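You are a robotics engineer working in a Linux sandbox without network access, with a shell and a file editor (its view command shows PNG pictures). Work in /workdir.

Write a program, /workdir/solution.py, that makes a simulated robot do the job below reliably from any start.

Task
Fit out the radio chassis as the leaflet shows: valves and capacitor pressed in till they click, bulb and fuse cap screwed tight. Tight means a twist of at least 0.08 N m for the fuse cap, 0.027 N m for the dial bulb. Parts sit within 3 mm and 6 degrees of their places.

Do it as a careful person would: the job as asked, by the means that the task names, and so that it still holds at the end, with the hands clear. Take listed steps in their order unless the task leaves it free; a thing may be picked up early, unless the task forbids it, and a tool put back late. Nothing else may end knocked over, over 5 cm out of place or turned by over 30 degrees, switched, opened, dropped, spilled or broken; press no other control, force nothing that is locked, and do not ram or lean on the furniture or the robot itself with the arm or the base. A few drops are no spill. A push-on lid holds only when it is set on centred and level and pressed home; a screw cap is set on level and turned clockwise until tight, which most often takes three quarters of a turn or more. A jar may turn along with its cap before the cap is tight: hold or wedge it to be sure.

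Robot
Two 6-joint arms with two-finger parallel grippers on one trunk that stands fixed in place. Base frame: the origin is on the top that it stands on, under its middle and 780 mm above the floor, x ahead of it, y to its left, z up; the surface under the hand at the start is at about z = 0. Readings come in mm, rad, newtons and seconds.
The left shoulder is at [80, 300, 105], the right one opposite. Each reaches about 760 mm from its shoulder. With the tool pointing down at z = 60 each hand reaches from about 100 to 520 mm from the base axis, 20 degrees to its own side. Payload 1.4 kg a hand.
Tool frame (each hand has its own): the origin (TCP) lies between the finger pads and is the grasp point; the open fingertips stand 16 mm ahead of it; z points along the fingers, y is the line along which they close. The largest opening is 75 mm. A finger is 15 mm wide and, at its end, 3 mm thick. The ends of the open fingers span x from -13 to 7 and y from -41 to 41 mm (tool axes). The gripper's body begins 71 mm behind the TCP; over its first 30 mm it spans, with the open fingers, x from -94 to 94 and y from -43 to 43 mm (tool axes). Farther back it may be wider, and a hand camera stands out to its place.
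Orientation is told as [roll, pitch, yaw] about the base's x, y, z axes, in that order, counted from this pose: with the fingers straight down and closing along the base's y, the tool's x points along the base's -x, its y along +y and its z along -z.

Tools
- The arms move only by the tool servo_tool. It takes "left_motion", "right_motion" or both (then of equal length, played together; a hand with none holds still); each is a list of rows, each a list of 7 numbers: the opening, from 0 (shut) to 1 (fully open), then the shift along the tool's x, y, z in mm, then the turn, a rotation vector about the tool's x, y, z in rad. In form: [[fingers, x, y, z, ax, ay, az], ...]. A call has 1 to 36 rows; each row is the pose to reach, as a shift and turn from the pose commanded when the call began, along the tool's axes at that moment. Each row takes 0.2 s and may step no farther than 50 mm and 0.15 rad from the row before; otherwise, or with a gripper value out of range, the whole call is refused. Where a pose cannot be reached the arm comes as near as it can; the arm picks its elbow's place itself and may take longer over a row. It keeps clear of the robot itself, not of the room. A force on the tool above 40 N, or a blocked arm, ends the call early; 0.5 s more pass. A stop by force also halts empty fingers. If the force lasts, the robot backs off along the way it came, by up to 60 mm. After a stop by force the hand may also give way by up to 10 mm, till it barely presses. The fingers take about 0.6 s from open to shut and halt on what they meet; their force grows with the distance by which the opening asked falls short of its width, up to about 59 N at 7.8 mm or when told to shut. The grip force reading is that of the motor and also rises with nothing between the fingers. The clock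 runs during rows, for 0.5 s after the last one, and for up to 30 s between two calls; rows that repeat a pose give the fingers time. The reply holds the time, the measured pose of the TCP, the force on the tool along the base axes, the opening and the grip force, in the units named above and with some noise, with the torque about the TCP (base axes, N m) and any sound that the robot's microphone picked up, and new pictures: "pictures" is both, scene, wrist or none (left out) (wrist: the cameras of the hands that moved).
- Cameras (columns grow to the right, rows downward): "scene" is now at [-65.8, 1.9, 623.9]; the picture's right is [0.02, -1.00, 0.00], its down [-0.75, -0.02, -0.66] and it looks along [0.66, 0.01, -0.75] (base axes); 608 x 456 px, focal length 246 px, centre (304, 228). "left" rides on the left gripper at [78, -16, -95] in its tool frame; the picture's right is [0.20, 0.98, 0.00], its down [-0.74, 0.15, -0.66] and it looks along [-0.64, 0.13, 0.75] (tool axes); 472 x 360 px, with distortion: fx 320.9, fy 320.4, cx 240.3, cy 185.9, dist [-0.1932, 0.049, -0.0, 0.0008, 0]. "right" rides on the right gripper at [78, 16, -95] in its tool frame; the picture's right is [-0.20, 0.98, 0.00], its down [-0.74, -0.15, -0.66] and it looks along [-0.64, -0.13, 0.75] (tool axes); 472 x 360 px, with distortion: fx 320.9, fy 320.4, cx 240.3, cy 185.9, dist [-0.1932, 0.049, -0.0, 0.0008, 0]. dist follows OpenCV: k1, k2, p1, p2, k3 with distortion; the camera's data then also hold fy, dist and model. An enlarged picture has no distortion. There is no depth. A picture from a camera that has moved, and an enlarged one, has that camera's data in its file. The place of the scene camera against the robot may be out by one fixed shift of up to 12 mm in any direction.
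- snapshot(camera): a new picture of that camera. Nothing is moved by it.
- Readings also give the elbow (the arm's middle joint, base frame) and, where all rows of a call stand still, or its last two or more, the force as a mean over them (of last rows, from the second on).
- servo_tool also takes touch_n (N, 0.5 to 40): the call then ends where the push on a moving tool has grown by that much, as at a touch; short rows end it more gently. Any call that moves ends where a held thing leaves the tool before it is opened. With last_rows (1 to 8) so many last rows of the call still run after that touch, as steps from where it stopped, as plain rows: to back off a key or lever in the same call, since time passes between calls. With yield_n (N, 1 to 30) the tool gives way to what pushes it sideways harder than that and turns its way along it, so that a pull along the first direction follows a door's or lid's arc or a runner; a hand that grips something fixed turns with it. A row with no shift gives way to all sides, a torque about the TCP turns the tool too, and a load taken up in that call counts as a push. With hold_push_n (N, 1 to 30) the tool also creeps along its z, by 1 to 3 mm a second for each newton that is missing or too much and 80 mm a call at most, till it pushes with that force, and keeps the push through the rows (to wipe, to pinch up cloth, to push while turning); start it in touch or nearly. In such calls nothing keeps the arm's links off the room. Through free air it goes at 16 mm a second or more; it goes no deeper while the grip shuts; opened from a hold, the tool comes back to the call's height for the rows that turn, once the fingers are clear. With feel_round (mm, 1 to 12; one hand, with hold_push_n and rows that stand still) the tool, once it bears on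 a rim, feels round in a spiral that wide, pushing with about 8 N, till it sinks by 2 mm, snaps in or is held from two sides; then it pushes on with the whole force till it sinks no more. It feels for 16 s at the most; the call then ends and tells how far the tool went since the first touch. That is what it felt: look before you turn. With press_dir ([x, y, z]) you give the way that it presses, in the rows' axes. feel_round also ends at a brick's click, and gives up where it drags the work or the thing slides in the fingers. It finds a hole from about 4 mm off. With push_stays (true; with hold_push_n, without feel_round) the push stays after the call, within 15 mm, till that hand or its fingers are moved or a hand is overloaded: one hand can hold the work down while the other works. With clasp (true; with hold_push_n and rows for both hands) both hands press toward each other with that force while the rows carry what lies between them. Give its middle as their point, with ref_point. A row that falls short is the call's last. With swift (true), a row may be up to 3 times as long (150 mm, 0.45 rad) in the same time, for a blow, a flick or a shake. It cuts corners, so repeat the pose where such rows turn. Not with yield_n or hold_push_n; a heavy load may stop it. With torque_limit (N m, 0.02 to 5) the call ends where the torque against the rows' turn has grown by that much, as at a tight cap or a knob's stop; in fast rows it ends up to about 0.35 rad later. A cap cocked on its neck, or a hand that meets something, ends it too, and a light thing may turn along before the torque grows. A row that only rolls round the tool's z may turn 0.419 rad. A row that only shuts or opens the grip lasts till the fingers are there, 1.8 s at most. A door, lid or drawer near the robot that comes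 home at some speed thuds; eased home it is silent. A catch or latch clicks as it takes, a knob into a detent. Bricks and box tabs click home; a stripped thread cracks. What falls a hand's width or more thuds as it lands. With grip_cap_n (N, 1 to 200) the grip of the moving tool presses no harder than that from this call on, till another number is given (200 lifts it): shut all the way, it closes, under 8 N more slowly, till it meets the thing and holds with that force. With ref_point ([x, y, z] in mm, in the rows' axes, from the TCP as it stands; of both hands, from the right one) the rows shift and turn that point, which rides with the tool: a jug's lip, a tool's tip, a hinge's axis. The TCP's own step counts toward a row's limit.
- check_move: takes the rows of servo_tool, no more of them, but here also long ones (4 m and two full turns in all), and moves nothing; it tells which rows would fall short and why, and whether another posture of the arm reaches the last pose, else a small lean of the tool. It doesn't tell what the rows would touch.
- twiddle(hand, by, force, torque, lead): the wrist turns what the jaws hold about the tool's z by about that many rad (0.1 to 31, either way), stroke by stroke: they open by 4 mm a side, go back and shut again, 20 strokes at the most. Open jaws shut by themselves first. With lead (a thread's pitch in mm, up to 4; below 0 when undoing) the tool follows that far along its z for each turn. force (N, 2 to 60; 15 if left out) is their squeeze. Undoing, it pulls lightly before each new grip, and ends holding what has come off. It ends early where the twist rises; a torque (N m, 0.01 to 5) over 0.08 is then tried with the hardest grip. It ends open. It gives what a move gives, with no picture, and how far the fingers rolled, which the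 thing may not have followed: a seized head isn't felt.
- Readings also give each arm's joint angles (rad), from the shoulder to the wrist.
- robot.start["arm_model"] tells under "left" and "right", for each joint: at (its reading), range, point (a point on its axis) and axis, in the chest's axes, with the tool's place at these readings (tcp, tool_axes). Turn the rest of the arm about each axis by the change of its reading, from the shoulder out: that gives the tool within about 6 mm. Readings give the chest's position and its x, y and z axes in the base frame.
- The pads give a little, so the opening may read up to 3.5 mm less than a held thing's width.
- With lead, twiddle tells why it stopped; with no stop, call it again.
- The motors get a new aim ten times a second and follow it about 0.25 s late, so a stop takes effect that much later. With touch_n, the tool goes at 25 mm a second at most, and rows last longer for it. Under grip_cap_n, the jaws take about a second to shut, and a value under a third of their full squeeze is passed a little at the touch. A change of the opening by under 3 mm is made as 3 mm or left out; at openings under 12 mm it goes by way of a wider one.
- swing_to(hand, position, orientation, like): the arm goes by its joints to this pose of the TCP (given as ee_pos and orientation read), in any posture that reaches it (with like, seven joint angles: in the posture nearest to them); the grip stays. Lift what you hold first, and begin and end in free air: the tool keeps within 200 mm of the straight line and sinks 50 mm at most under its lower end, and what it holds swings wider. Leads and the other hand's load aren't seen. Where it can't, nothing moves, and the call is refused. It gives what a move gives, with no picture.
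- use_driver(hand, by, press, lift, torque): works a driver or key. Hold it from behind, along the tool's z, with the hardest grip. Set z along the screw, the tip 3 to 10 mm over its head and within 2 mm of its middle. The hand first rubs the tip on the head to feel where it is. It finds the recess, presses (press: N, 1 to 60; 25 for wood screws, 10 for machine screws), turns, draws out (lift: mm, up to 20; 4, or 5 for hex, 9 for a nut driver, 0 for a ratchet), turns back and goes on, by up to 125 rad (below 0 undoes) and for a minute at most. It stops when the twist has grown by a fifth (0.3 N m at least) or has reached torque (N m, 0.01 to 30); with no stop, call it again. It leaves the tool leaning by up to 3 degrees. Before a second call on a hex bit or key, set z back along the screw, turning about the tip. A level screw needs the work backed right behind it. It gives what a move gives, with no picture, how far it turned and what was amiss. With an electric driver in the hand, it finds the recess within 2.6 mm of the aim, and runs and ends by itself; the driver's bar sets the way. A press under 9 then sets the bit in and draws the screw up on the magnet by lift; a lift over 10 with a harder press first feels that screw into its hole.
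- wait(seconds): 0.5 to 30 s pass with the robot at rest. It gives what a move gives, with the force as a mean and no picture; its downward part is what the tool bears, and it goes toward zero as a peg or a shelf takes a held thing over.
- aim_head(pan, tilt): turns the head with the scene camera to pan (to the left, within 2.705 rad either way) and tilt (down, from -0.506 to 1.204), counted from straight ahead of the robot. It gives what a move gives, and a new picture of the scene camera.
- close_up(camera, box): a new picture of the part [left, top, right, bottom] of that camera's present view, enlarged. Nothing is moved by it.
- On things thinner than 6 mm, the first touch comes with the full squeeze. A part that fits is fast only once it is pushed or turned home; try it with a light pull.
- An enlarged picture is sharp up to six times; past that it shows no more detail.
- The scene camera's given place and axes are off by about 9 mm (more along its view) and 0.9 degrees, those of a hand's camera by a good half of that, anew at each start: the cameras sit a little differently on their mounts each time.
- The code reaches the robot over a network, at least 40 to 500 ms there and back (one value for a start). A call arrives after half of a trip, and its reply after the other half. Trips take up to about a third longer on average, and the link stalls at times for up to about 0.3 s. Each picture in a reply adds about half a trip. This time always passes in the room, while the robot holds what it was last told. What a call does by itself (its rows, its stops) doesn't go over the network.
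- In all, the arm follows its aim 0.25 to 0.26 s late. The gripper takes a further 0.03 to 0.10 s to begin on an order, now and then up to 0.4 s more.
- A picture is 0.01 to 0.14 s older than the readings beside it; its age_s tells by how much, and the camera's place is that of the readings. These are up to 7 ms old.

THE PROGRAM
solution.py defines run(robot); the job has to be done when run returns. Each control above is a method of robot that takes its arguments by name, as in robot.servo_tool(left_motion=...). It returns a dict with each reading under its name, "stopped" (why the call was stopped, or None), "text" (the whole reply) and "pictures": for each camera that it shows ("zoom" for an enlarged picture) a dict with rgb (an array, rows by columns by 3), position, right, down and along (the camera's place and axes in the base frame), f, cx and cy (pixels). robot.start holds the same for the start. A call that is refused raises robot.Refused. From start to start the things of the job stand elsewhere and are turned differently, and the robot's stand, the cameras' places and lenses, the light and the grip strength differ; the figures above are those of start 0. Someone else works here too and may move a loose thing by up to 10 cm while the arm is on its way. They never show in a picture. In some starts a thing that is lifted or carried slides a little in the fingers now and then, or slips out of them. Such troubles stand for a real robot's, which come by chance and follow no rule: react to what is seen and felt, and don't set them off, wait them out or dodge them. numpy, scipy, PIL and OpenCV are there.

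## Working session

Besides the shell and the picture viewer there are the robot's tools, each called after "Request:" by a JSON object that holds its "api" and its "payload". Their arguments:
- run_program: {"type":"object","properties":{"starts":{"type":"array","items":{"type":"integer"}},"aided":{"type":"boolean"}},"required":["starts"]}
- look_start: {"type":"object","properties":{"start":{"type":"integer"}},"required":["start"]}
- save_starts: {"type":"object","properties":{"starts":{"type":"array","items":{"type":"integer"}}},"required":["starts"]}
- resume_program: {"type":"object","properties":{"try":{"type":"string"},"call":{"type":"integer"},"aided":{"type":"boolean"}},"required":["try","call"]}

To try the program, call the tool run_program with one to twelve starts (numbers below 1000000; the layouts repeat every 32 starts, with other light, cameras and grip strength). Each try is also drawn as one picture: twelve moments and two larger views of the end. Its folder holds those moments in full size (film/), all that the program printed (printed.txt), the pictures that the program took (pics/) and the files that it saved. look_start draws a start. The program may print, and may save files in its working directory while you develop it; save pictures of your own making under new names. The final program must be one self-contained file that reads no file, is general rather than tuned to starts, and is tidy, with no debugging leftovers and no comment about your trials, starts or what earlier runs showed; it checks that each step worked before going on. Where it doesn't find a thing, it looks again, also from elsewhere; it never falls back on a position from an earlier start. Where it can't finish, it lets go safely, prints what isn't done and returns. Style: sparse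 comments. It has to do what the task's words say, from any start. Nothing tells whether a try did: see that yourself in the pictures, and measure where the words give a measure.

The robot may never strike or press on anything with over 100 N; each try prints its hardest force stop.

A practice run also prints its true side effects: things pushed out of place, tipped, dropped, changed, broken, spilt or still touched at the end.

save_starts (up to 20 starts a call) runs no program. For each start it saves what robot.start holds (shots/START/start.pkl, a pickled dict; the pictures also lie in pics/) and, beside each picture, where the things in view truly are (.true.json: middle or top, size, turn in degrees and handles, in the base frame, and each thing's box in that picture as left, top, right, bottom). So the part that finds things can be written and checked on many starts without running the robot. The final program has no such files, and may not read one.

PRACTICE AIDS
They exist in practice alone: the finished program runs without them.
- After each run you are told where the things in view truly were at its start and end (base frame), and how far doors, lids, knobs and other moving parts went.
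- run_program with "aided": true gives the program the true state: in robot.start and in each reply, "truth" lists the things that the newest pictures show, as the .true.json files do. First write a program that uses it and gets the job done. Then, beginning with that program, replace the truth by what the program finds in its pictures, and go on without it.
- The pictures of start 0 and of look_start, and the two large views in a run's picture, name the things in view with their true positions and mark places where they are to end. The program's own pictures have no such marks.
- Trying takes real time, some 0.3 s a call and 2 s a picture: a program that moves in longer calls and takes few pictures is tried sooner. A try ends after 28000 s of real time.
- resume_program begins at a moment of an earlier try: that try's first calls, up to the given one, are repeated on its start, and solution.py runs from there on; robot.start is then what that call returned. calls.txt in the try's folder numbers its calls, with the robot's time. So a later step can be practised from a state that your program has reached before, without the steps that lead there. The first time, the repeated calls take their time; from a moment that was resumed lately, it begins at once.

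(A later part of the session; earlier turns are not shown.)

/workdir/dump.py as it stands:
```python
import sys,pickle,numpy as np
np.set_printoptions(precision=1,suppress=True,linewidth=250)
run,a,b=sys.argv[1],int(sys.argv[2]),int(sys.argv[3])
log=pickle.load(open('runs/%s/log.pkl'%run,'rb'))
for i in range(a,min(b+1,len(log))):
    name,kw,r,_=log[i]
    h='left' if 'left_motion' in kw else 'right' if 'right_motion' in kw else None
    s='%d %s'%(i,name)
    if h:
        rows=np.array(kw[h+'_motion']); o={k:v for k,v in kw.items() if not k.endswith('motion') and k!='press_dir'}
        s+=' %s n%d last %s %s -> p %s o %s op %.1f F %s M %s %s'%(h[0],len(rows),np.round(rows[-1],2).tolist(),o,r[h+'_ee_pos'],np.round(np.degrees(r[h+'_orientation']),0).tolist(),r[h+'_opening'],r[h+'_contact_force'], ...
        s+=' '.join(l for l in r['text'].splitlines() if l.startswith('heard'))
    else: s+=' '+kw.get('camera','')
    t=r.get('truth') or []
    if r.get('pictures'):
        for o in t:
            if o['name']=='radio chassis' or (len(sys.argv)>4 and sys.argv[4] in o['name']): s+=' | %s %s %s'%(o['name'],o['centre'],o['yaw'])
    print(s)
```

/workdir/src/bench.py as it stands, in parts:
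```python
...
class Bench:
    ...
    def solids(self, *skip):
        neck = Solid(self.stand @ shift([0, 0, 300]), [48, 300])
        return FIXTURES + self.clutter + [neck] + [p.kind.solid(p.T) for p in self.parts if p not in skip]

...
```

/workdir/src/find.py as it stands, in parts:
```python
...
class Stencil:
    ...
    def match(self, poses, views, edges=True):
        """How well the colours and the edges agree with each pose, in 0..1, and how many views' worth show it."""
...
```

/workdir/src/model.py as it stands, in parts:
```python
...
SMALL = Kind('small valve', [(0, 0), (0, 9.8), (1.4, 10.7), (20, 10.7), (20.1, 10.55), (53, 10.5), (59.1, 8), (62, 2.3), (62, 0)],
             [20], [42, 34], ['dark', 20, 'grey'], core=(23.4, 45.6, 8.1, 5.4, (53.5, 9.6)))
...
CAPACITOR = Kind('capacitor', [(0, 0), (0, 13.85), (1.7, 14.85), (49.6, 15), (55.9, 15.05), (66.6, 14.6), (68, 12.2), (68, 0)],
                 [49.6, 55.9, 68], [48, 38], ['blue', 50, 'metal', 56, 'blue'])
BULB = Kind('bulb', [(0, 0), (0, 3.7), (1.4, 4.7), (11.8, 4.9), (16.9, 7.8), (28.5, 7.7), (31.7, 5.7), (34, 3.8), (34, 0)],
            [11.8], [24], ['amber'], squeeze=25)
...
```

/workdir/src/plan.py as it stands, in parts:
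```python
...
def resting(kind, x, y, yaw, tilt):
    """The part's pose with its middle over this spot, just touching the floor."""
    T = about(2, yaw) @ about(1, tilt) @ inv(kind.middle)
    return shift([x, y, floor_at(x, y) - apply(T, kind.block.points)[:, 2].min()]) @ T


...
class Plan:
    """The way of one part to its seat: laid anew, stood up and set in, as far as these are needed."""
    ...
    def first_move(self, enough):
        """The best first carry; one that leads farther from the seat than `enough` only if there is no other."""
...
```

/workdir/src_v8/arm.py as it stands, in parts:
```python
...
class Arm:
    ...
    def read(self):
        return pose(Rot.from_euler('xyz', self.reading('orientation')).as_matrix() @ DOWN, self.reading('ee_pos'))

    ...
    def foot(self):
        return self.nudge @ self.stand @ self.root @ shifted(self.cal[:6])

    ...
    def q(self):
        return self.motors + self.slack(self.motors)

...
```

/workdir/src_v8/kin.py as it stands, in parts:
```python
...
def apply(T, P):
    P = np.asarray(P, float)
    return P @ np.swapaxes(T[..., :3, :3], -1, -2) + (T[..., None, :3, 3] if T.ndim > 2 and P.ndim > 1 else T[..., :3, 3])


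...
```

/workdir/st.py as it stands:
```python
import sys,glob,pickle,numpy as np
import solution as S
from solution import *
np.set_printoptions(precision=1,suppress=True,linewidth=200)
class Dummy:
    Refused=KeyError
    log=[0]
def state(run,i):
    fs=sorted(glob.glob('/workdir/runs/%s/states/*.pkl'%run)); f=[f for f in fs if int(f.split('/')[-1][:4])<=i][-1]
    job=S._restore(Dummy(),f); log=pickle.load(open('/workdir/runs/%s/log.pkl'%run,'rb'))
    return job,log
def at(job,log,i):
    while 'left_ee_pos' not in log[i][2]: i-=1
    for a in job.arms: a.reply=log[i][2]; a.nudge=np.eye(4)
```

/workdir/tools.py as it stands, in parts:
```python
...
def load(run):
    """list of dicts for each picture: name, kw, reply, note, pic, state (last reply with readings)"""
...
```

```bash
cd /workdir && cat > t13.py <<'E'
import pickle,sys,glob,re,numpy as np
NAMES={'bulb':'dial bulb','fuse':'fuse cartridge','capacitor':'blue capacitor'}
out=[]
for run in sorted(sum((glob.glob('runs/%s_*'%r) for r in sys.argv[1:]),[])):
    log=pickle.load(open(run+'/log.pkl','rb')); cur=None
    for l in open(run+'/notes.txt'):
        m=re.match(r'(\d+) move (.*) (left|right) level (\d).*tilt (\S+)',l)
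        if m: cur=m
        m=re.match(r'(\d+) down \[(.*?)\] \[(.*?)\]',l)
        if m and abs(float(m.group(3).split()[2]))<0.5:
            n=int(m.group(1)); name=NAMES.get(cur.group(2),cur.group(2)); side=cur.group(3)
            ee=np.array(log[n][2][side+'_ee_pos']); P=[];p=ee
            for i in range(n,min(n+7,len(log))):
                c=[np.array(o['centre']) for o in log[i][2].get('truth') or [] if o['name']==name]
                c=[q for q in c if np.linalg.norm(q-p)<120]
                if c and (not P or min(c,key=lambda q:np.linalg.norm(q-p))[2]<P[0][1][2]+8): p=min(c,key=lambda q:np.linalg.norm(q-p)); P.append((i-n,p,log[i][2].get('time_s')))
            if P: out.append('%-12s %s %d tilt %4s dz %5s z %s | '%(name[:12],run[5:],n,cur.group(5),m.group(2).split()[2],P[0][1][2])+' '.join('%d:%.0f(z%.0f)'%(k,np.linalg.norm((q-P[0][1])[:2]),q[2]) for k,q,t in P[1:]))
print('\n'.join(sorted(out)))
E
./py t13.py 019 022 023; ./py dump.py 023_start70 99 108 | cut -c1-260
```

```text
blue capacit 019_start42 875 tilt  -90 dz  1.95 z 15.0 | 1:4(z15) 2:3(z15) 3:3(z15) 4:3(z15) 5:3(z15) 6:3(z15)
blue capacit 019_start43 468 tilt  100 dz  2.06 z 15.0 | 1:2(z15) 2:2(z15) 3:2(z15) 4:2(z15) 5:2(z15) 6:2(z15)
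blue capacit 019_start45 423 tilt  -90 dz  3.64 z 15.0 | 1:4(z15) 2:4(z15) 3:4(z15) 4:4(z15) 5:4(z15) 6:4(z15)
blue capacit 022_start35 398 tilt  -90 dz  2.73 z 15.0 | 1:3(z15) 2:3(z15) 3:3(z15) 4:3(z15) 5:3(z15) 6:3(z15)
blue capacit 022_start42 385 tilt  -90 dz  1.27 z 15.0 | 1:2(z15) 2:2(z15) 3:2(z15) 4:2(z15) 5:2(z15) 6:2(z15)
blue capacit 022_start45 389 tilt  -90 dz  3.45 z 15.0 | 1:1(z15) 2:1(z15) 3:1(z15) 4:1(z15) 5:1(z15) 6:1(z15)
blue capacit 023_start69 423 tilt  125 dz  1.04 z 15.0 | 1:0(z15) 2:0(z15) 3:0(z15) 4:0(z15) 5:0(z15) 6:0(z15)
blue capacit 023_start71 389 tilt  110 dz  1.72 z 15.0 | 1:4(z15) 2:3(z15) 3:3(z15) 4:3(z15) 5:3(z15) 6:3(z15)
blue capacit 023_start72 395 tilt  110 dz  1.53 z 15.0 | 1:1(z15) 2:1(z15) 3:1(z15) 4:1(z15) 5:1(z15) 6:1(z15)
blue capacit 023_start75 417 tilt   90 dz  1.33 z 15.0 | 1:1(z15) 2:1(z15) 3:1(z15) 4:1(z15) 5:1(z15) 6:1(z15)
blue capacit 023_start79 432 tilt   90 dz  2.02 z 15.0 | 1:2(z15) 2:2(z15) 3:2(z15) 4:2(z15) 5:2(z15) 6:2(z15)
copper coil  019_start41 877 tilt  110 dz  0.55 z 13.0 | 1:1(z13) 2:1(z13) 3:1(z13) 4:1(z13) 5:1(z13) 6:1(z13)
copper coil  019_start44 763 tilt  110 dz  0.89 z 13.0 | 1:0(z13) 2:0(z13) 3:0(z13) 4:0(z13) 5:0(z13) 6:0(z13)
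copper coil  023_start73 786 tilt  110 dz  0.55 z 13.0 | 1:1(z13) 2:1(z13) 3:1(z13) 4:1(z13) 5:1(z13) 6:1(z13)
copper coil  023_start76 810 tilt  110 dz  0.28 z 14.0 | 1:0(z13) 2:0(z13) 3:0(z13) 4:0(z13) 5:0(z13) 6:0(z13)
dial bulb    019_start32 113 tilt  -80 dz  2.42 z 8.0 | 1:0(z8) 2:0(z8) 3:0(z8) 4:0(z8) 5:0(z8) 6:0(z8)
dial bulb    019_start33 98 tilt  -80 dz  3.15 z 8.0 | 1:1(z8) 2:1(z8) 3:1(z8) 4:1(z8) 5:1(z8) 6:1(z8)
dial bulb    019_start41 142 tilt  100 dz   2.8 z 8.0 | 1:1(z8) 2:1(z8) 3:1(z8) 4:1(z8) 5:1(z8) 6:1(z8)
dial bulb    022_start32 112 tilt  -80 dz  2.16 z 8.0 | 1:0(z8) 2:0(z8) 3:0(z8) 4:0(z8) 5:0(z8) 6:0(z8)
dial bulb    022_start35 99 tilt  -80 dz  2.41 z 8.0 | 1:1(z8) 2:1(z8) 3:1(z8) 4:1(z8) 5:1(z8) 6:1(z8)
dial bulb    022_start36 99 tilt -100 dz  3.27 z 8.0 | 1:0(z8) 2:0(z8) 3:0(z8) 4:0(z8) 5:0(z8) 6:0(z8)
dial bulb    023_start69 103 tilt -100 dz  2.95 z 8.0 | 1:4(z8) 2:6(z8) 3:6(z8) 4:6(z8) 5:6(z8) 6:6(z8)
dial bulb    023_start70 102 tilt  110 dz  3.41 z 9.0 | 1:2(z8) 2:2(z8) 3:2(z8) 4:57(z8) 5:74(z8) 6:101(z8)
dial bulb    023_start72 98 tilt  -80 dz  2.29 z 9.0 | 1:1(z8) 2:1(z8) 3:1(z8) 4:1(z8) 5:1(z8) 6:1(z8)
dial bulb    023_start73 98 tilt   90 dz  2.65 z 8.0 | 1:0(z8) 2:0(z8) 3:0(z8) 4:0(z8) 5:0(z8) 6:0(z8)
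fuse cap     019_start41 335 tilt -110 dz  1.68 z 14.0 | 1:2(z14) 2:2(z14) 3:2(z14) 4:2(z14) 5:2(z14) 6:2(z14)
fuse cap     019_start43 259 tilt -125 dz  1.57 z 14.0 | 1:0(z14) 2:0(z14) 3:0(z14) 4:0(z14) 5:0(z14) 6:0(z14)
fuse cap     023_start73 262 tilt -100 dz  1.27 z 14.0 | 1:2(z14) 2:2(z14) 3:2(z14) 4:2(z14) 5:2(z14) 6:2(z14)
fuse cap     023_start75 243 tilt  110 dz  1.36 z 13.0 | 1:4(z14) 2:6(z14) 3:6(z14) 4:6(z14) 5:6(z14) 6:6(z14)
red valve    022_start34 428 tilt  -90 dz  0.92 z 16.0 | 1:2(z16) 2:2(z16) 3:2(z16) 4:2(z16) 5:2(z16) 6:2(z16)
screening ca 019_start32 758 tilt  -90 dz  1.78 z 17.0 | 1:4(z17) 2:5(z17) 3:5(z17) 4:5(z17) 5:5(z17) 6:5(z17)
screening ca 019_start43 922 tilt  100 dz  1.62 z 17.0 | 1:1(z17) 2:1(z17) 3:1(z17) 4:1(z17) 5:1(z17) 6:1(z17)
screening ca 022_start32 854 tilt  -90 dz   1.2 z 17.0 | 1:0(z17) 2:1(z17) 3:1(z17) 4:1(z17) 5:1(z17) 6:1(z17)
screening ca 023_start75 780 tilt  110 dz  1.31 z 18.0 | 1:1(z17) 2:1(z17) 3:1(z17) 4:1(z17) 5:1(z17) 6:1(z17)
silver coil  019_start45 915 tilt  110 dz  1.96 z 14.0 | 1:0(z13) 2:0(z13) 3:0(z13) 4:0(z13) 5:0(z13) 6:0(z13)
silver coil  022_start32 960 tilt   90 dz  2.26 z 14.0 | 1:1(z13) 2:1(z13) 3:1(z13) 4:1(z13) 5:1(z13) 6:1(z13)
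silver coil  022_start32 979 tilt  110 dz  0.17 z 13.0 | 1:0(z13) 2:0(z13) 3:0(z13) 4:0(z13) 5:0(z13) 6:0(z13)
silver coil  022_start45 863 tilt  110 dz  1.77 z 13.0 | 1:0(z13) 2:0(z13) 3:0(z13) 4:0(z13) 5:0(z13) 6:0(z13)
silver coil  022_start46 817 tilt  110 dz  0.78 z 13.0 | 1:0(z13) 2:0(z13) 3:0(z13) 4:0(z13) 5:0(z13) 6:0(z13)
silver coil  023_start71 831 tilt  110 dz   1.7 z 13.0 | 1:2(z13) 2:2(z13) 3:2(z13) 4:2(z13) 5:2(z13) 6:2(z13)
small valve  019_start32 548 tilt  100 dz  2.57 z 11.0 | 1:3(z11) 2:4(z11) 3:4(z11) 4:4(z11) 5:4(z11) 6:4(z11)
small valve  019_start32 615 tilt  -90 dz  1.68 z 11.0 | 1:3(z11) 2:3(z11) 3:3(z11) 4:3(z11) 5:3(z11) 6:3(z11)
small valve  019_start33 501 tilt   90 dz  3.12 z 11.0 | 1:3(z11) 2:3(z11) 3:3(z11) 4:3(z11) 5:3(z11) 6:3(z11)
small valve  019_start33 569 tilt  -70 dz  1.77 z 11.0 | 1:4(z11) 2:4(z11) 3:4(z11) 4:4(z11) 5:4(z11) 6:4(z11)
small valve  019_start33 634 tilt  -80 dz  1.51 z 11.0 | 1:1(z11) 2:1(z11) 3:1(z11) 4:1(z11) 5:1(z11) 6:1(z11)
small valve  019_start42 1545 tilt  -90 dz  0.06 z 20.0 | 1:0(z20) 2:0(z20) 3:0(z20) 4:0(z20) 5:0(z20) 6:0(z20)
small valve  019_start43 729 tilt  -80 dz  3.25 z 11.0 | 1:1(z11) 2:1(z11) 3:1(z11) 4:1(z11) 5:1(z11) 6:1(z11)
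small valve  019_start44 502 tilt  100 dz  2.59 z 11.0 | 1:0(z11) 2:0(z11) 3:0(z11) 4:0(z11) 5:0(z11) 6:0(z11)
small valve  019_start44 570 tilt  -80 dz  2.37 z 11.0 | 1:1(z11) 2:1(z11) 3:1(z11) 4:1(z11) 5:1(z11) 6:1(z11)
small valve  019_start45 615 tilt  -90 dz  3.03 z 11.0 | 1:0(z11) 2:0(z11) 3:0(z11) 4:0(z11) 5:0(z11) 6:0(z11)
small valve  019_start45 679 tilt -100 dz  3.72 z 11.0 | 1:1(z11) 2:1(z11) 3:1(z11) 4:1(z11) 5:1(z11) 6:1(z11)
small valve  022_start32 553 tilt  100 dz  2.63 z 11.0 | 1:1(z11) 2:1(z11) 3:1(z11) 4:1(z11) 5:1(z11) 6:1(z11)
small valve  022_start32 620 tilt  -90 dz  2.01 z 11.0 | 1:3(z11) 2:3(z11) 3:3(z11) 4:3(z11) 5:3(z11) 6:3(z11)
small valve  022_start34 545 tilt  -90 dz  1.58 z 11.0 | 1:4(z11) 2:4(z11) 3:4(z11) 4:4(z11) 5:4(z11) 6:4(z11)
small valve  022_start34 610 tilt  100 dz  2.68 z 11.0 | 1:3(z11) 2:3(z11) 3:3(z11) 4:3(z11) 5:3(z11) 6:3(z11)
small valve  022_start35 513 tilt  100 dz   2.5 z 11.0 | 1:1(z11) 2:1(z11) 3:1(z11) 4:1(z11) 5:1(z11) 6:1(z11)
small valve  022_start35 580 tilt  -90 dz  2.03 z 11.0 | 1:1(z11) 2:1(z11) 3:1(z11) 4:1(z11) 5:1(z11) 6:1(z11)
small valve  022_start35 646 tilt  100 dz  2.13 z 11.0 | 1:1(z11) 2:1(z11) 3:1(z11) 4:1(z11) 5:1(z11) 6:1(z11)
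small valve  022_start36 549 tilt  -80 dz  1.76 z 11.0 | 1:0(z11) 2:0(z11) 3:0(z11) 4:0(z11) 5:0(z11) 6:0(z11)
small valve  022_start36 613 tilt  -90 dz  4.17 z 11.0 | 1:1(z11) 2:1(z11) 3:1(z11) 4:1(z11) 5:1(z11) 6:1(z11)
small valve  022_start42 499 tilt  -90 dz  3.03 z 11.0 | 1:1(z11) 2:1(z11) 3:1(z11) 4:1(z11) 5:1(z11) 6:1(z11)
small valve  022_start42 570 tilt  100 dz  3.03 z 11.0 | 1:1(z11) 2:1(z11) 3:1(z11) 4:1(z11) 5:1(z11) 6:1(z11)
small valve  022_start42 636 tilt  110 dz  2.11 z 12.0 | 1:0(z11) 2:0(z11) 3:0(z11) 4:0(z11) 5:0(z11) 6:0(z11)
small valve  022_start45 487 tilt  -90 dz   2.8 z 11.0 | 1:1(z11) 2:1(z11) 3:1(z11) 4:1(z11) 5:1(z11) 6:1(z11)
small valve  022_start45 552 tilt  -90 dz    2. z 11.0 | 1:2(z11) 2:2(z11) 3:2(z11) 4:2(z11) 5:2(z11) 6:2(z11)
small valve  022_start46 464 tilt  -80 dz  2.87 z 11.0 | 1:1(z11) 2:1(z11) 3:1(z11) 4:1(z11) 5:1(z11) 6:1(z11)
small valve  022_start46 529 tilt  -90 dz  1.15 z 11.0 | 1:1(z11) 2:1(z11) 3:1(z11) 4:1(z11) 5:1(z11) 6:1(z11)
small valve  022_start46 594 tilt   90 dz  2.71 z 11.0 | 1:1(z11) 2:1(z11) 3:1(z11) 4:1(z11) 5:1(z11) 6:1(z11)
small valve  023_start69 625 tilt  -90 dz  1.86 z 11.0 | 1:2(z11) 2:2(z11) 3:2(z11) 4:2(z11) 5:2(z11) 6:2(z11)
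small valve  023_start72 547 tilt  -90 dz  3.35 z 11.0 | 1:4(z11) 2:4(z11) 3:4(z11) 4:4(z11) 5:4(z11) 6:4(z11)
small valve  023_start72 612 tilt   90 dz  3.13 z 11.0 | 1:4(z11) 2:4(z11) 3:4(z11) 4:4(z11) 5:4(z11) 6:4(z11)
small valve  023_start75 568 tilt -100 dz  2.97 z 11.0 | 1:1(z11) 2:1(z11) 3:1(z11) 4:1(z11) 5:1(z11) 6:1(z11)
small valve  023_start75 649 tilt  -90 dz  1.83 z 11.0 | 1:1(z11) 2:1(z11) 3:1(z11) 4:1(z11) 5:1(z11) 6:1(z11)
small valve  023_start76 554 tilt  -80 dz   1.9 z 11.0 | 1:4(z11) 2:4(z11) 3:4(z11) 4:4(z11) 5:4(z11) 6:4(z11)
small valve  023_start76 621 tilt  100 dz  2.65 z 11.0 | 1:1(z11) 2:1(z11) 3:1(z11) 4:1(z11) 5:1(z11) 6:1(z11)
small valve  023_start79 585 tilt   90 dz   3.4 z 11.0 | 1:1(z11) 2:1(z11) 3:1(z11) 4:1(z11) 5:1(z11) 6:1(z11)
small valve  023_start79 657 tilt  100 dz  2.36 z 11.0 | 1:4(z11) 2:4(z11) 3:4(z11) 4:4(z11) 5:4(z11) 6:4(z11)
99 close_up right | radio chassis [384.0, 20.0, 59.0] -90.0
100 servo_tool r n2 last [0.0, 6.12, 2.1, 15.15, -0.0, 0.0, -0.0] {} -> p [148.0, 6.1, 35.8] o [-0.0, -24.0, 45.0] op 14.6 F [-0.1, -0.4, 1.0] M [-0.03, 0.04, 0.0] 
101 servo_tool r n5 last [0.0, 4.78, -0.23, 8.05, -0.0, 0.0, -0.0] {} -> p [147.5, 5.2, 27.5] o [-0.0, -24.0, 45.0] op 14.6 F [-0.3, 0.0, 2.4] M [-0.01, 0.03, -0.03] 
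102 servo_tool r n5 last [0.0, 0.0, 0.0, 0.0, 0.0, 0.0, 0.0] {'hold_push_n': 1.5} -> p [147.4, 5.5, 26.9] o [-0.0, -24.0, 45.0] op 14.6 F [0.4, -0.5, 5.2] M [0.01, 0.07, 0.0] 
103 servo_tool r n3 last [0.31, 0.0, 0.0, 0.0, 0.0, 0.0, 0.0] {} -> p [149.1, 3.4, 27.0] o [-1.0, -24.0, 46.0] op 23.4 F [0.2, -5.3, 3.4] M [0.04, 0.06, 0.02] 
104 servo_tool r n8 last [0.31, -2.68, 0.12, -50.21, -0.0, 0.0, 0.0] {} -> p [134.6, -6.9, 71.8] o [-0.0, -24.0, 45.0] op 23.6 F [1.3, -0.2, -2.3] M [0.02, 0.02, 0.06] 
105 servo_tool r n17 last [0.31, 49.72, -366.81, -297.03, 0.67, -0.32, 0.94] {} -> p [276.0, -384.2, 325.3] o [-2.0, -46.0, -20.0] op 23.6 F [-0.8, 2.0, -4.5] M [-0.02, -0.1, -0.12] 
106 servo_tool l n17 last [0.35, 343.72, -313.77, 26.62, -0.11, 1.14, -0.48] {} -> p [174.2, 4.1, 68.4] o [-1.0, 22.0, 45.0] op 27.0 F [-0.4, 0.4, 1.4] M [0.07, -0.03, -0.05] 
107 close_up left | radio chassis [384.0, 20.0, 59.0] -90.0
108 servo_tool l n17 last [0.35, -222.23, 183.26, -365.12, 0.11, -1.13, 0.47] {} -> p [275.9, 383.1, 318.7] o [-4.0, -45.0, 23.0] op 27.0 F [0.7, 0.1, -1.5] M [0.01, -0.07, -0.02] 
```

```bash
cd /workdir && cat > t14.py <<'E'
import pickle,sys,glob,re,numpy as np
NAMES={'bulb':'dial bulb','fuse':'fuse cartridge','capacitor':'blue capacitor'}
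for run in sorted(sum((glob.glob('runs/%s_*'%r) for r in sys.argv[1:]),[])):
    try: log=pickle.load(open(run+'/log.pkl','rb')); notes=open(run+'/notes.txt').read().splitlines()
    except Exception: continue
    for l in notes:
        m=re.match(r'(\d+) TROUBLE the (.*) is not where it was',l) or re.match(r'(\d+) changed (.*?) [\d.]+ ',l)
        if m:
            n=int(m.group(1)); name=NAMES.get(m.group(2),m.group(2)); print(run[5:],l)
            last=None
            for i in range(max(0,n-6),min(n+45,len(log))):
                c=sorted((tuple(round(v) for v in o['centre']),o['yaw']) for o in log[i][2].get('truth') or [] if o['name']==name)
                if c and c!=last and (len(c)==1 or i<n+4): print('    ',i,log[i][2].get('time_s'),c); last=c
E
./py t14.py 015 016 017 019 022 023 | cut -c1-160 | head -90
```

```text
015_start35 102 TROUBLE the small valve is not where it was
     96 210.7 [((156, 83, 11), -137.0), ((448, 319, 20), 10.0), ((574, 262, 11), -28.0)]
     97 212.2 [((157, 84, 11), -127.0), ((448, 319, 20), 10.0), ((574, 262, 11), -28.0)]
015_start36 91 TROUBLE the large valve is not where it was
     85 148.6 [((463, 115, 28), -77.0)]
015_start38 108 TROUBLE the small valve is not where it was
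     102 246.2 [((155, 17, 11), -136.0), ((258, 174, 16), 142.0), ((352, 432, 11), -158.0)]
     103 247.9 [((156, 18, 11), -110.0), ((258, 174, 16), 142.0), ((352, 432, 11), -158.0)]
     107 263.0 [((219, 53, 11), -141.0), ((258, 174, 16), 142.0), ((352, 432, 11), -158.0)]
015_start38 167 TROUBLE the small valve is not where it was
     161 396.2 [((150, 55, 21), -135.0), ((258, 174, 16), 142.0), ((352, 432, 11), -158.0)]
     162 398.1 [((152, 55, 11), -135.0), ((258, 174, 16), 142.0), ((352, 432, 11), -158.0)]
     163 400.1 [((152, 55, 11), -136.0), ((258, 174, 16), 142.0), ((352, 432, 11), -158.0)]
019_start41 88 TROUBLE the bulb is not where it was
     82 None [((450, -381, 17), 123.0)]
     87 173.1 [((402, -363, 17), 94.0)]
     88 None [((394, -357, 17), 91.0)]
     89 176.7 [((364, -330, 17), 80.0)]
019_start43 414 TROUBLE the capacitor is not where it was
     408 None [((434, -375, 24), 22.0)]
     413 755.4 [((391, -370, 24), 70.0)]
     414 None [((377, -364, 24), 72.0)]
019_start45 233 TROUBLE the fuse cap is not where it was
     227 None [((333, -334, 15), -166.0)]
     232 491.8 [((382, -353, 15), -166.0)]
023_start70 107 TROUBLE the bulb is not where it was
     101 213.3 [((154, -12, 10), 117.0)]
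     102 215.0 [((154, -12, 9), 117.0)]
     103 216.6 [((154, -14, 8), -46.0)]
     106 227.8 [((101, -34, 8), 126.0)]
     107 None [((83, -33, 8), 124.0)]
     108 232.7 [((57, -41, 8), 121.0)]
023_start71 493 TROUBLE the small valve is not where it was
     487 None [((246, 136, 11), -159.0), ((327, 420, 11), 72.0), ((487, 452, 11), 72.0)]
     492 904.9 [((246, 136, 11), -159.0), ((327, 420, 11), 72.0), ((545, 436, 11), -107.0)]
     493 None [((246, 136, 11), -159.0), ((327, 420, 11), 72.0), ((556, 433, 11), -106.0)]
     494 908.5 [((246, 136, 11), -159.0), ((327, 420, 11), 72.0), ((581, 424, 11), -102.0)]
023_start76 363 TROUBLE the capacitor is not where it was
     357 None [((367, -268, 24), -29.0)]
     362 833.4 [((424, -279, 24), 75.0)]
023_start79 377 TROUBLE the capacitor is not where it was
     371 None [((456, -445, 24), 93.0)]
     376 851.4 [((457, -385, 24), 1.0)]
```

View /workdir/runs/023_start70/film.png

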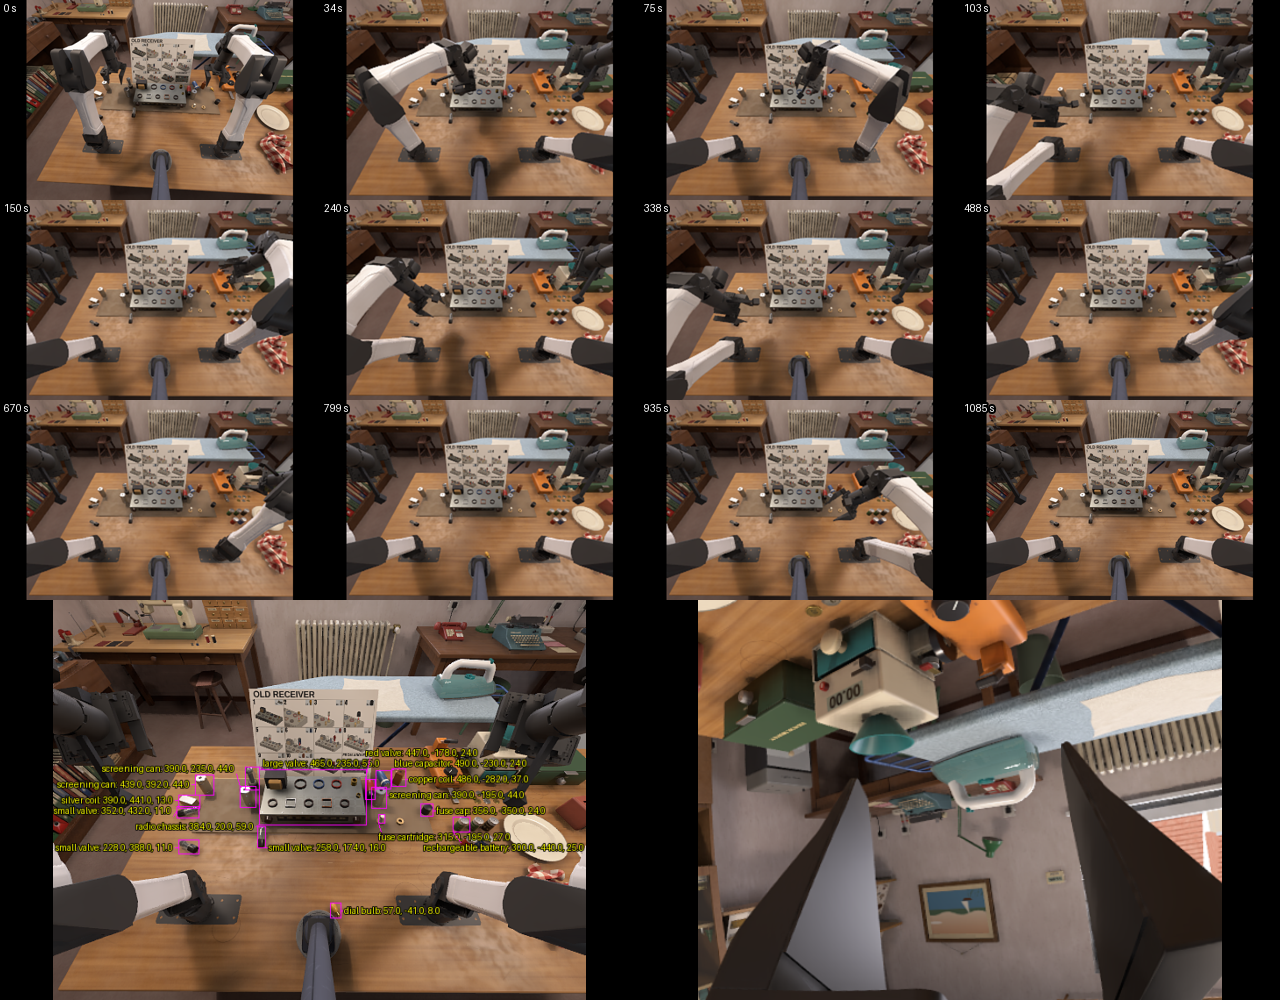

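```bash
cd /workdir && cat > t15.py <<'E'
from st import *
import time
job,log=state('023_start70',104); at(job,log,105)
print('stand',job.stand[:3,3],[a.foot[:3,3] for a in job.arms])
for kind in (BULB,SMALL,CAPACITOR):
    part=[p for p in job.parts if p.kind is kind][0]; keep=part.T
    seat=[s for s in job.seats if s.kind is kind][0]
    for x,y in [(57,-41),(85,0),(55,-110),(55,-180),(130,-230),(670,-330),(640,420),(300,590)]:
        out=[]
        for yaw,tilt in [(0,1.57),(0.8,1.57),(1.57,1.57),(2.4,1.57),(3.14,1.57),(4.0,1.57),(4.7,1.57),(5.5,1.57),(0,0)]:
            p=apply(job.stand,[x,y,0]); part.T=resting(kind,p[0],p[1],yaw,tilt); part.level=3
            m=Plan(job.arms,part,seat.at(seat.rest),job.solids(part)).first_move(2)
            out.append('%s%d:%.0f'%(m.arm.hand[0],m.level,m.cost) if m else '-')
        print(kind.name,(x,y),' '.join(out),flush=True)
    part.T=keep
E
time timeout 570 ./py t15.py
```

```text
stand [-392.5  -19.5    0. ] [array([-324.9,  277.9,  111.1]), array([-319. , -322.2,  108.4])]
bulb (57, -41) l1:6 r1:9 - r2:21 l2:13 - - r1:7 r1:5
bulb (85, 0) l1:6 l1:5 r2:11 r2:12 r2:16 r2:12 l2:11 r1:6 l0:4
bulb (55, -110) l1:4 r1:4 - r2:12 r2:8 r2:9 - r1:11 r0:1
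bulb (55, -180) l1:9 r1:4 - - r2:10 r2:9 - l2:14 r0:1
bulb (130, -230) l2:10 l1:7 l1:7 l2:12 l2:10 l2:12 l2:9 - l0:1
bulb (670, -330) r2:12 - - - r1:11 - - - r0:1
bulb (640, 420) l2:14 l2:13 - - l1:8 l1:7 - - l0:1
bulb (300, 590) l1:9 l2:8 l2:8 l1:4 l1:5 l1:7 l1:7 l1:4 l0:1
small valve (57, -41) l2:11 r1:11 l2:16 r2:23 l2:13 r2:15 l2:12 r1:5 r1:3
small valve (85, 0) r1:9 l1:5 l1:9 l2:12 l2:17 r2:12 r1:9 r1:8 l0:5
small valve (55, -110) r1:5 l1:5 l2:12 r2:12 r2:9 r2:10 l2:14 r2:10 r0:1
small valve (55, -180) r1:8 l1:4 l2:15 l2:12 r2:11 r2:11 l2:15 l2:12 l0:2
small valve (130, -230) l2:11 l1:4 l1:4 l2:11 l2:11 l2:10 l2:10 l2:11 l0:1
small valve (670, -330) r2:11 r2:17 - r2:16 r2:12 - - r2:15 r0:1
small valve (640, 420) l2:11 l2:11 l2:12 l1:9 l2:11 l1:4 l2:13 l2:14 l0:1
small valve (300, 590) l2:9 l2:9 l2:9 l1:5 l1:4 l1:4 l1:4 l1:5 l0:0
capacitor (57, -41) l1:8 l1:10 l2:16 r2:13 l2:12 r2:15 l2:10 r1:4 r1:3
capacitor (85, 0) r1:6 l1:4 l1:7 l2:10 l2:13 r2:9 r1:7 r1:5 l0:5
capacitor (55, -110) r1:4 l1:4 l2:10 r2:9 r2:7 r2:7 l2:11 r1:9 r0:1
capacitor (55, -180) l1:6 l1:4 l2:10 l2:10 r2:9 r2:7 l2:10 l2:9 l0:2
capacitor (130, -230) l2:8 l1:4 l1:3 l2:8 l2:9 l2:7 l2:7 l2:8 l0:1
capacitor (670, -330) r2:8 r2:12 r2:12 r1:8 r1:10 r2:10 r2:12 r2:12 r0:1
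capacitor (640, 420) l2:7 l2:8 l2:10 l1:5 l1:11 l1:4 l2:9 l2:9 l0:1
capacitor (300, 590) l2:6 l2:6 l2:6 l1:5 l1:4 l1:3 l1:4 l1:4 l0:0
real	2m35.961s
user	2m31.899s
sys	0m3.693s
```

```bash
cd /workdir; ls; wc -l src/*.py; cat build.sh
```

```text
__pycache__
build.sh
cal2.py
cal3.py
cal_chassis.py
cal_coil.py
cal_dome.py
cal_dome2.py
cal_dome3.py
cal_fing.py
cal_fing2.py
cal_fing3.py
cal_parts.py
cal_parts2.py
chs.py
data.py
dump.py
e1.py
e2.py
e3.py
e4.py
exp1.py
exp10.py
exp11.py
exp2.py
exp3.py
exp4.py
exp5.py
exp6.py
exp7.py
exp8.py
exp9.py
exp_b.py
exp_base.py
f.sh
layouts.py
lib.py
lib_old.py
mont.py
n.sh
pics
py
recs.py
runs
shots
show_parts.py
solution.py
src
src_old
src_v2
src_v3
src_v4
src_v5
src_v6
src_v7
src_v8
st.py
start0
sub.py
t1.py
t10.py
t11.py
t12.py
t12b.py
t13.py
t14.py
t15.py
t2.py
t3.py
t4.py
t5.py
t6.py
t7.py
t8.py
t9.py
t_chassis.py
t_col.py
t_find.py
t_gt.py
t_land.py
t_plan.py
t_survey.py
tmp
tools.py
v.py
   279 src/arm.py
   163 src/bench.py
    95 src/dev.py
   278 src/find.py
   484 src/job.py
   156 src/kin.py
    88 src/look.py
   197 src/model.py
   225 src/plan.py
   219 src/vis.py
  2184 total
#!/bin/sh
cd /workdir; cat src/kin.py src/vis.py src/model.py src/arm.py src/plan.py src/look.py src/find.py src/bench.py src/job.py src/dev.py "$@" > solution.py; python3 -m py_compile solution.py
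```

```bash
cd /workdir; cat src/bench.py
```

```text
# ---------------------------------------------------------------- the robot at its table

# x, y, z, azimuth, lean and roll of the left tool for looks at the chassis
SIGHTING_POSES = [(-70, 90, 210, -0.6, 0.4, 0), (-100, 30, 180, 0, 0.3, 0), (-40, 120, 180, -1.2, 0.3, 0),
                  (-220, 110, 170, -0.4, 0.05, 0), (-210, -60, 170, -0.3, 0.3, 0.8), (-60, 260, 190, -1.4, 0.3, 0),
                  (-40, 90, 185, -0.6, 0.3, 0.9), (-60, 40, 180, -0.6, 0.35, -0.9), (-60, 30, 170, -0.6, 0.65, 0)]
# spots of the table's left half, each with the side from which the hand's camera looks at it
SURVEY = [(-160, 70, 0, 120), (-160, 250, -60, -100), (-150, 430, 0, -100), (-20, 440, -40, 120), (-10, 260, -40, 140),
          (110, 260, -60, 120), (120, 420, -150, -130), (110, 460, -100, 90)]


class Bench:
    """The arms and cameras, and what is known of the things on the table."""

    def __init__(self, robot):
        self.robot = robot
        self.arms = [Arm(robot, 'left'), Arm(robot, 'right')]
        self.parts, self.clutter = [], []
        self.stand = self.eye = self.head = None
        self.surveys = 0

    def solids(self, *skip):
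        neck = Solid(self.stand @ shift([0, 0, 300]), [48, 300])
        return FIXTURES + self.clutter + [neck] + [p.kind.solid(p.T) for p in self.parts if p not in skip]

    def bodies(self, *skip):
        return [(p.kind.block, p.T) for p in self.parts if p not in skip]

    def cover(self, part):
        return FURNITURE + self.bodies(part) + (COLLARS if part.kind not in (CAP, CAN) else [])

    def loose(self):
        return [part for part in self.parts if not part.socket]

    def scene(self, points):
        pic = self.head
        box = box_round(apply(inv(self.eye), points), pic['f'], (pic['cx'], pic['cy']), pic['rgb'].shape[1::-1])
        view = View(self.robot.close_up(camera='scene', box=box)['pictures']['zoom'])
        view.T = self.eye
        view.covers = [cover for arm in self.arms for cover in hand_covers(arm.T, arm.opening)]
        return view

    def go(self, arm, T):
        other = self.arms[arm.side > 0]
        arm.nudge = np.eye(4)
        path = route(arm, arm.joints_for(T), self.solids(arm.load) + other.solids(), arm.load and (arm.load.kind, arm.hold))
        arm.follow(path)

    def park(self, *arms):
        for arm in arms or self.arms:
            if np.linalg.norm(arm.T[:3, 3] - arm.rest[:3, 3]) > 40:
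                self.go(arm, arm.rest)

    def set_up(self):
        for arm in self.arms:
            arm.follow(arm.joints_for(np.array([pose(heading(0, 0.4), [380, arm.side * 300, 220]), arm.rest])))
        self.find_chassis()
        for arm in self.arms:
            arm.stand = self.stand
        for arm in self.arms:
            self.calibrate(arm)
            self.park(arm)

    def find_chassis(self):
        for pan, tilt in [(0.0, 0.9), (0.0, 0.8), (0.2, 0.9), (-0.2, 0.9)]:
            self.head = self.robot.aim_head(pan=pan, tilt=tilt)['pictures']['scene']
            given = self.eye = camera_pose(self.head)
            view = self.scene(corners([260, -340, 0], [520, 340, 100]))
            seek_chassis(view)
            if locate([view], [5, 4, 3, 2, 1], (15, 0.05)).score > 0.5:
                self.eye = view.T
                self.sight_head((15, 0.05))
                self.stand = shift(self.eye[:3, 3]) @ about(2, twist_of(self.eye @ inv(given))[5]) @ shift(-given[:3, 3])
                self.stand[2, 3] = 0
                return
        raise Trouble('the chassis was not found')

    def sight_head(self, spread):
        views = [self.scene(corners([-80, y - 85, 54], [80, y + 85, 64])) for y in (-85, 85)]
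        locate(views, [2, 1, 0.5, 0.5], spread, self.bodies())
        self.eye = views[0].T

    def calibrate(self, arm):
        views, s = [], arm.side
        for x, y, z, azimuth, lean, roll in SIGHTING_POSES:
            q = arm.joints_for(pose(heading(s * azimuth, lean, s * roll), [x, s * y + 0.3 * self.stand[1, 3], z]))
            if arm.room(q) < 0.03:
                continue
            arm.follow([q])
            view = arm.look()
            if len(views) < 5:
                turn_onto_chassis(view, 0.05 if views else 0.2)
                view.covers = hand_covers(view.T @ inv(arm.lens), arm.opening)
            fit = locate([view], [5, 4, 3, 2, 1.5, 1, 0.6], (15, 0.05))
            self.note('sight', arm.hand, round(fit.score, 2), fit.count, twist_of(inv(view.tool @ arm.lens) @ view.T)[:3])
            if fit.score > 0.5:
                arm.add_sighting(view, fit.information)
                views.append(view)
        if len(views) < 3:
            raise Trouble('the %s hand could not see the chassis' % arm.hand)
        lens, views = arm.lens, views[-3:] + [arm.look((60, 90, 420, 340))]
        fit = Fit([(view, finger_edges(arm.opening)) for view in views], lambda x: [inv(lens @ shifted(x))] * len(views),
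                  lambda x: x / np.repeat([3, 0.008], 3), np.zeros(6), [2, 1.5, 1, 0.6, 0.4])
        arm.finger_sighting = (inv(lens @ shifted(fit.x)), whitener(fit.information, 0.15, 0.001))
        arm.calibrate()

    def vantage(self, arm, spot, offset):
        """The tool's pose that has the spot in plain view, from as near as may be to that offset."""
        steps = np.array([[x, y, z] for x in (-120, -60, 0, 60) for y in (-60, 0, 60) for z in (-50, 0, 50)])
        sight = turn_to([0, -0.27, 1], UP) @ inv(arm.lens)
        tools = np.vstack([shift(spot + way) @ turn_to(UP, -way) @ about(2, np.arange(24) * np.pi / 12) @ sight for way in offset + steps])
        cost = cost_of(arm, [(tools, FULL)], self.solids() + [box_solid([-900, -900, 0], [900, 900, 135])])
        cost += np.repeat(np.linalg.norm(steps, axis=1) / 30, 24) + 0.4 * np.abs(arm.joints_for(tools) - arm.q).sum(1)
        return tools[cost.argmin()] if np.isfinite(cost.min()) else None

    def overview(self):
        self.park()
        views = [self.scene(corners([-250, 0, 0], [200, side * 480, 60])) for side in (1, -1)]
        locate(views, [3, 2, 1], (4, 0.006), self.bodies(), landmarks)
        return prepared(views)

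    def hand_views(self, arm):
        """Views of the arm's half of the table, from other sides each time."""
        views, arm.grip = [], 1.0
        for x, y, dx, dy in SURVEY:
            offset = apply(about(2, 0.7 * (self.surveys % 3 - 3 * (self.surveys % 3 > 1))), [dx, arm.side * dy, 300])
            tool = self.vantage(arm, np.array([x, arm.side * y, 20.0]), offset)
            if tool is not None:
                self.go(arm, tool)
                views.append(arm.look())
                locate(views[-1:], [3, 2, 1], (2, 0.005), self.bodies(), landmarks)
        self.park(arm)
        return prepared(views)

    def survey(self):
        """Finds the loose parts and whatever else stands on the table; looks again while a part is missing."""
        for _ in range(3):
            views = self.overview() + self.hand_views(self.arms[0]) + self.hand_views(self.arms[1])
            self.surveys += 1
            self.parts = search(views, self.parts)
            self.clutter = [Clutter(views, np.array([arm.foot[:2, 3] for arm in self.arms]))]
            if len(self.parts) == len(KIT):
                break
            self.note('INCOMPLETE', len(self.parts))
        self.note('survey', len(self.parts), '; '.join('%s %.2f %s %s' % (p.kind.name, getattr(p, 'merit', 9), p.middle.round(), p.T[:3, 2].round(1)) for p in self.loose()), keep=dict(parts=[(p.kind.name, p.T, p.socket) for p in self.parts], heights=self.clutter[0].heights))

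    def check_table(self):
        """Surveys anew if a loose part no longer looks as it did."""
        views = self.overview()
        for view in views:
            for part in self.parts:
                if part.socket:
                    blank(view, part.kind.block, part.T, 1)
        for part in self.loose():
            stencil, before = Stencil.of(part.kind), part.likeness
            part.likeness = stencil.score(part.T[None], views)[0] if stencil.match(part.T[None], views)[2][0] > 0.5 else None
            if before and part.likeness and part.likeness < before - 0.15:
                self.note('changed', part.kind.name, before, part.likeness)
                self.parts.remove(part)
                self.survey()
                return self.check_table()
```

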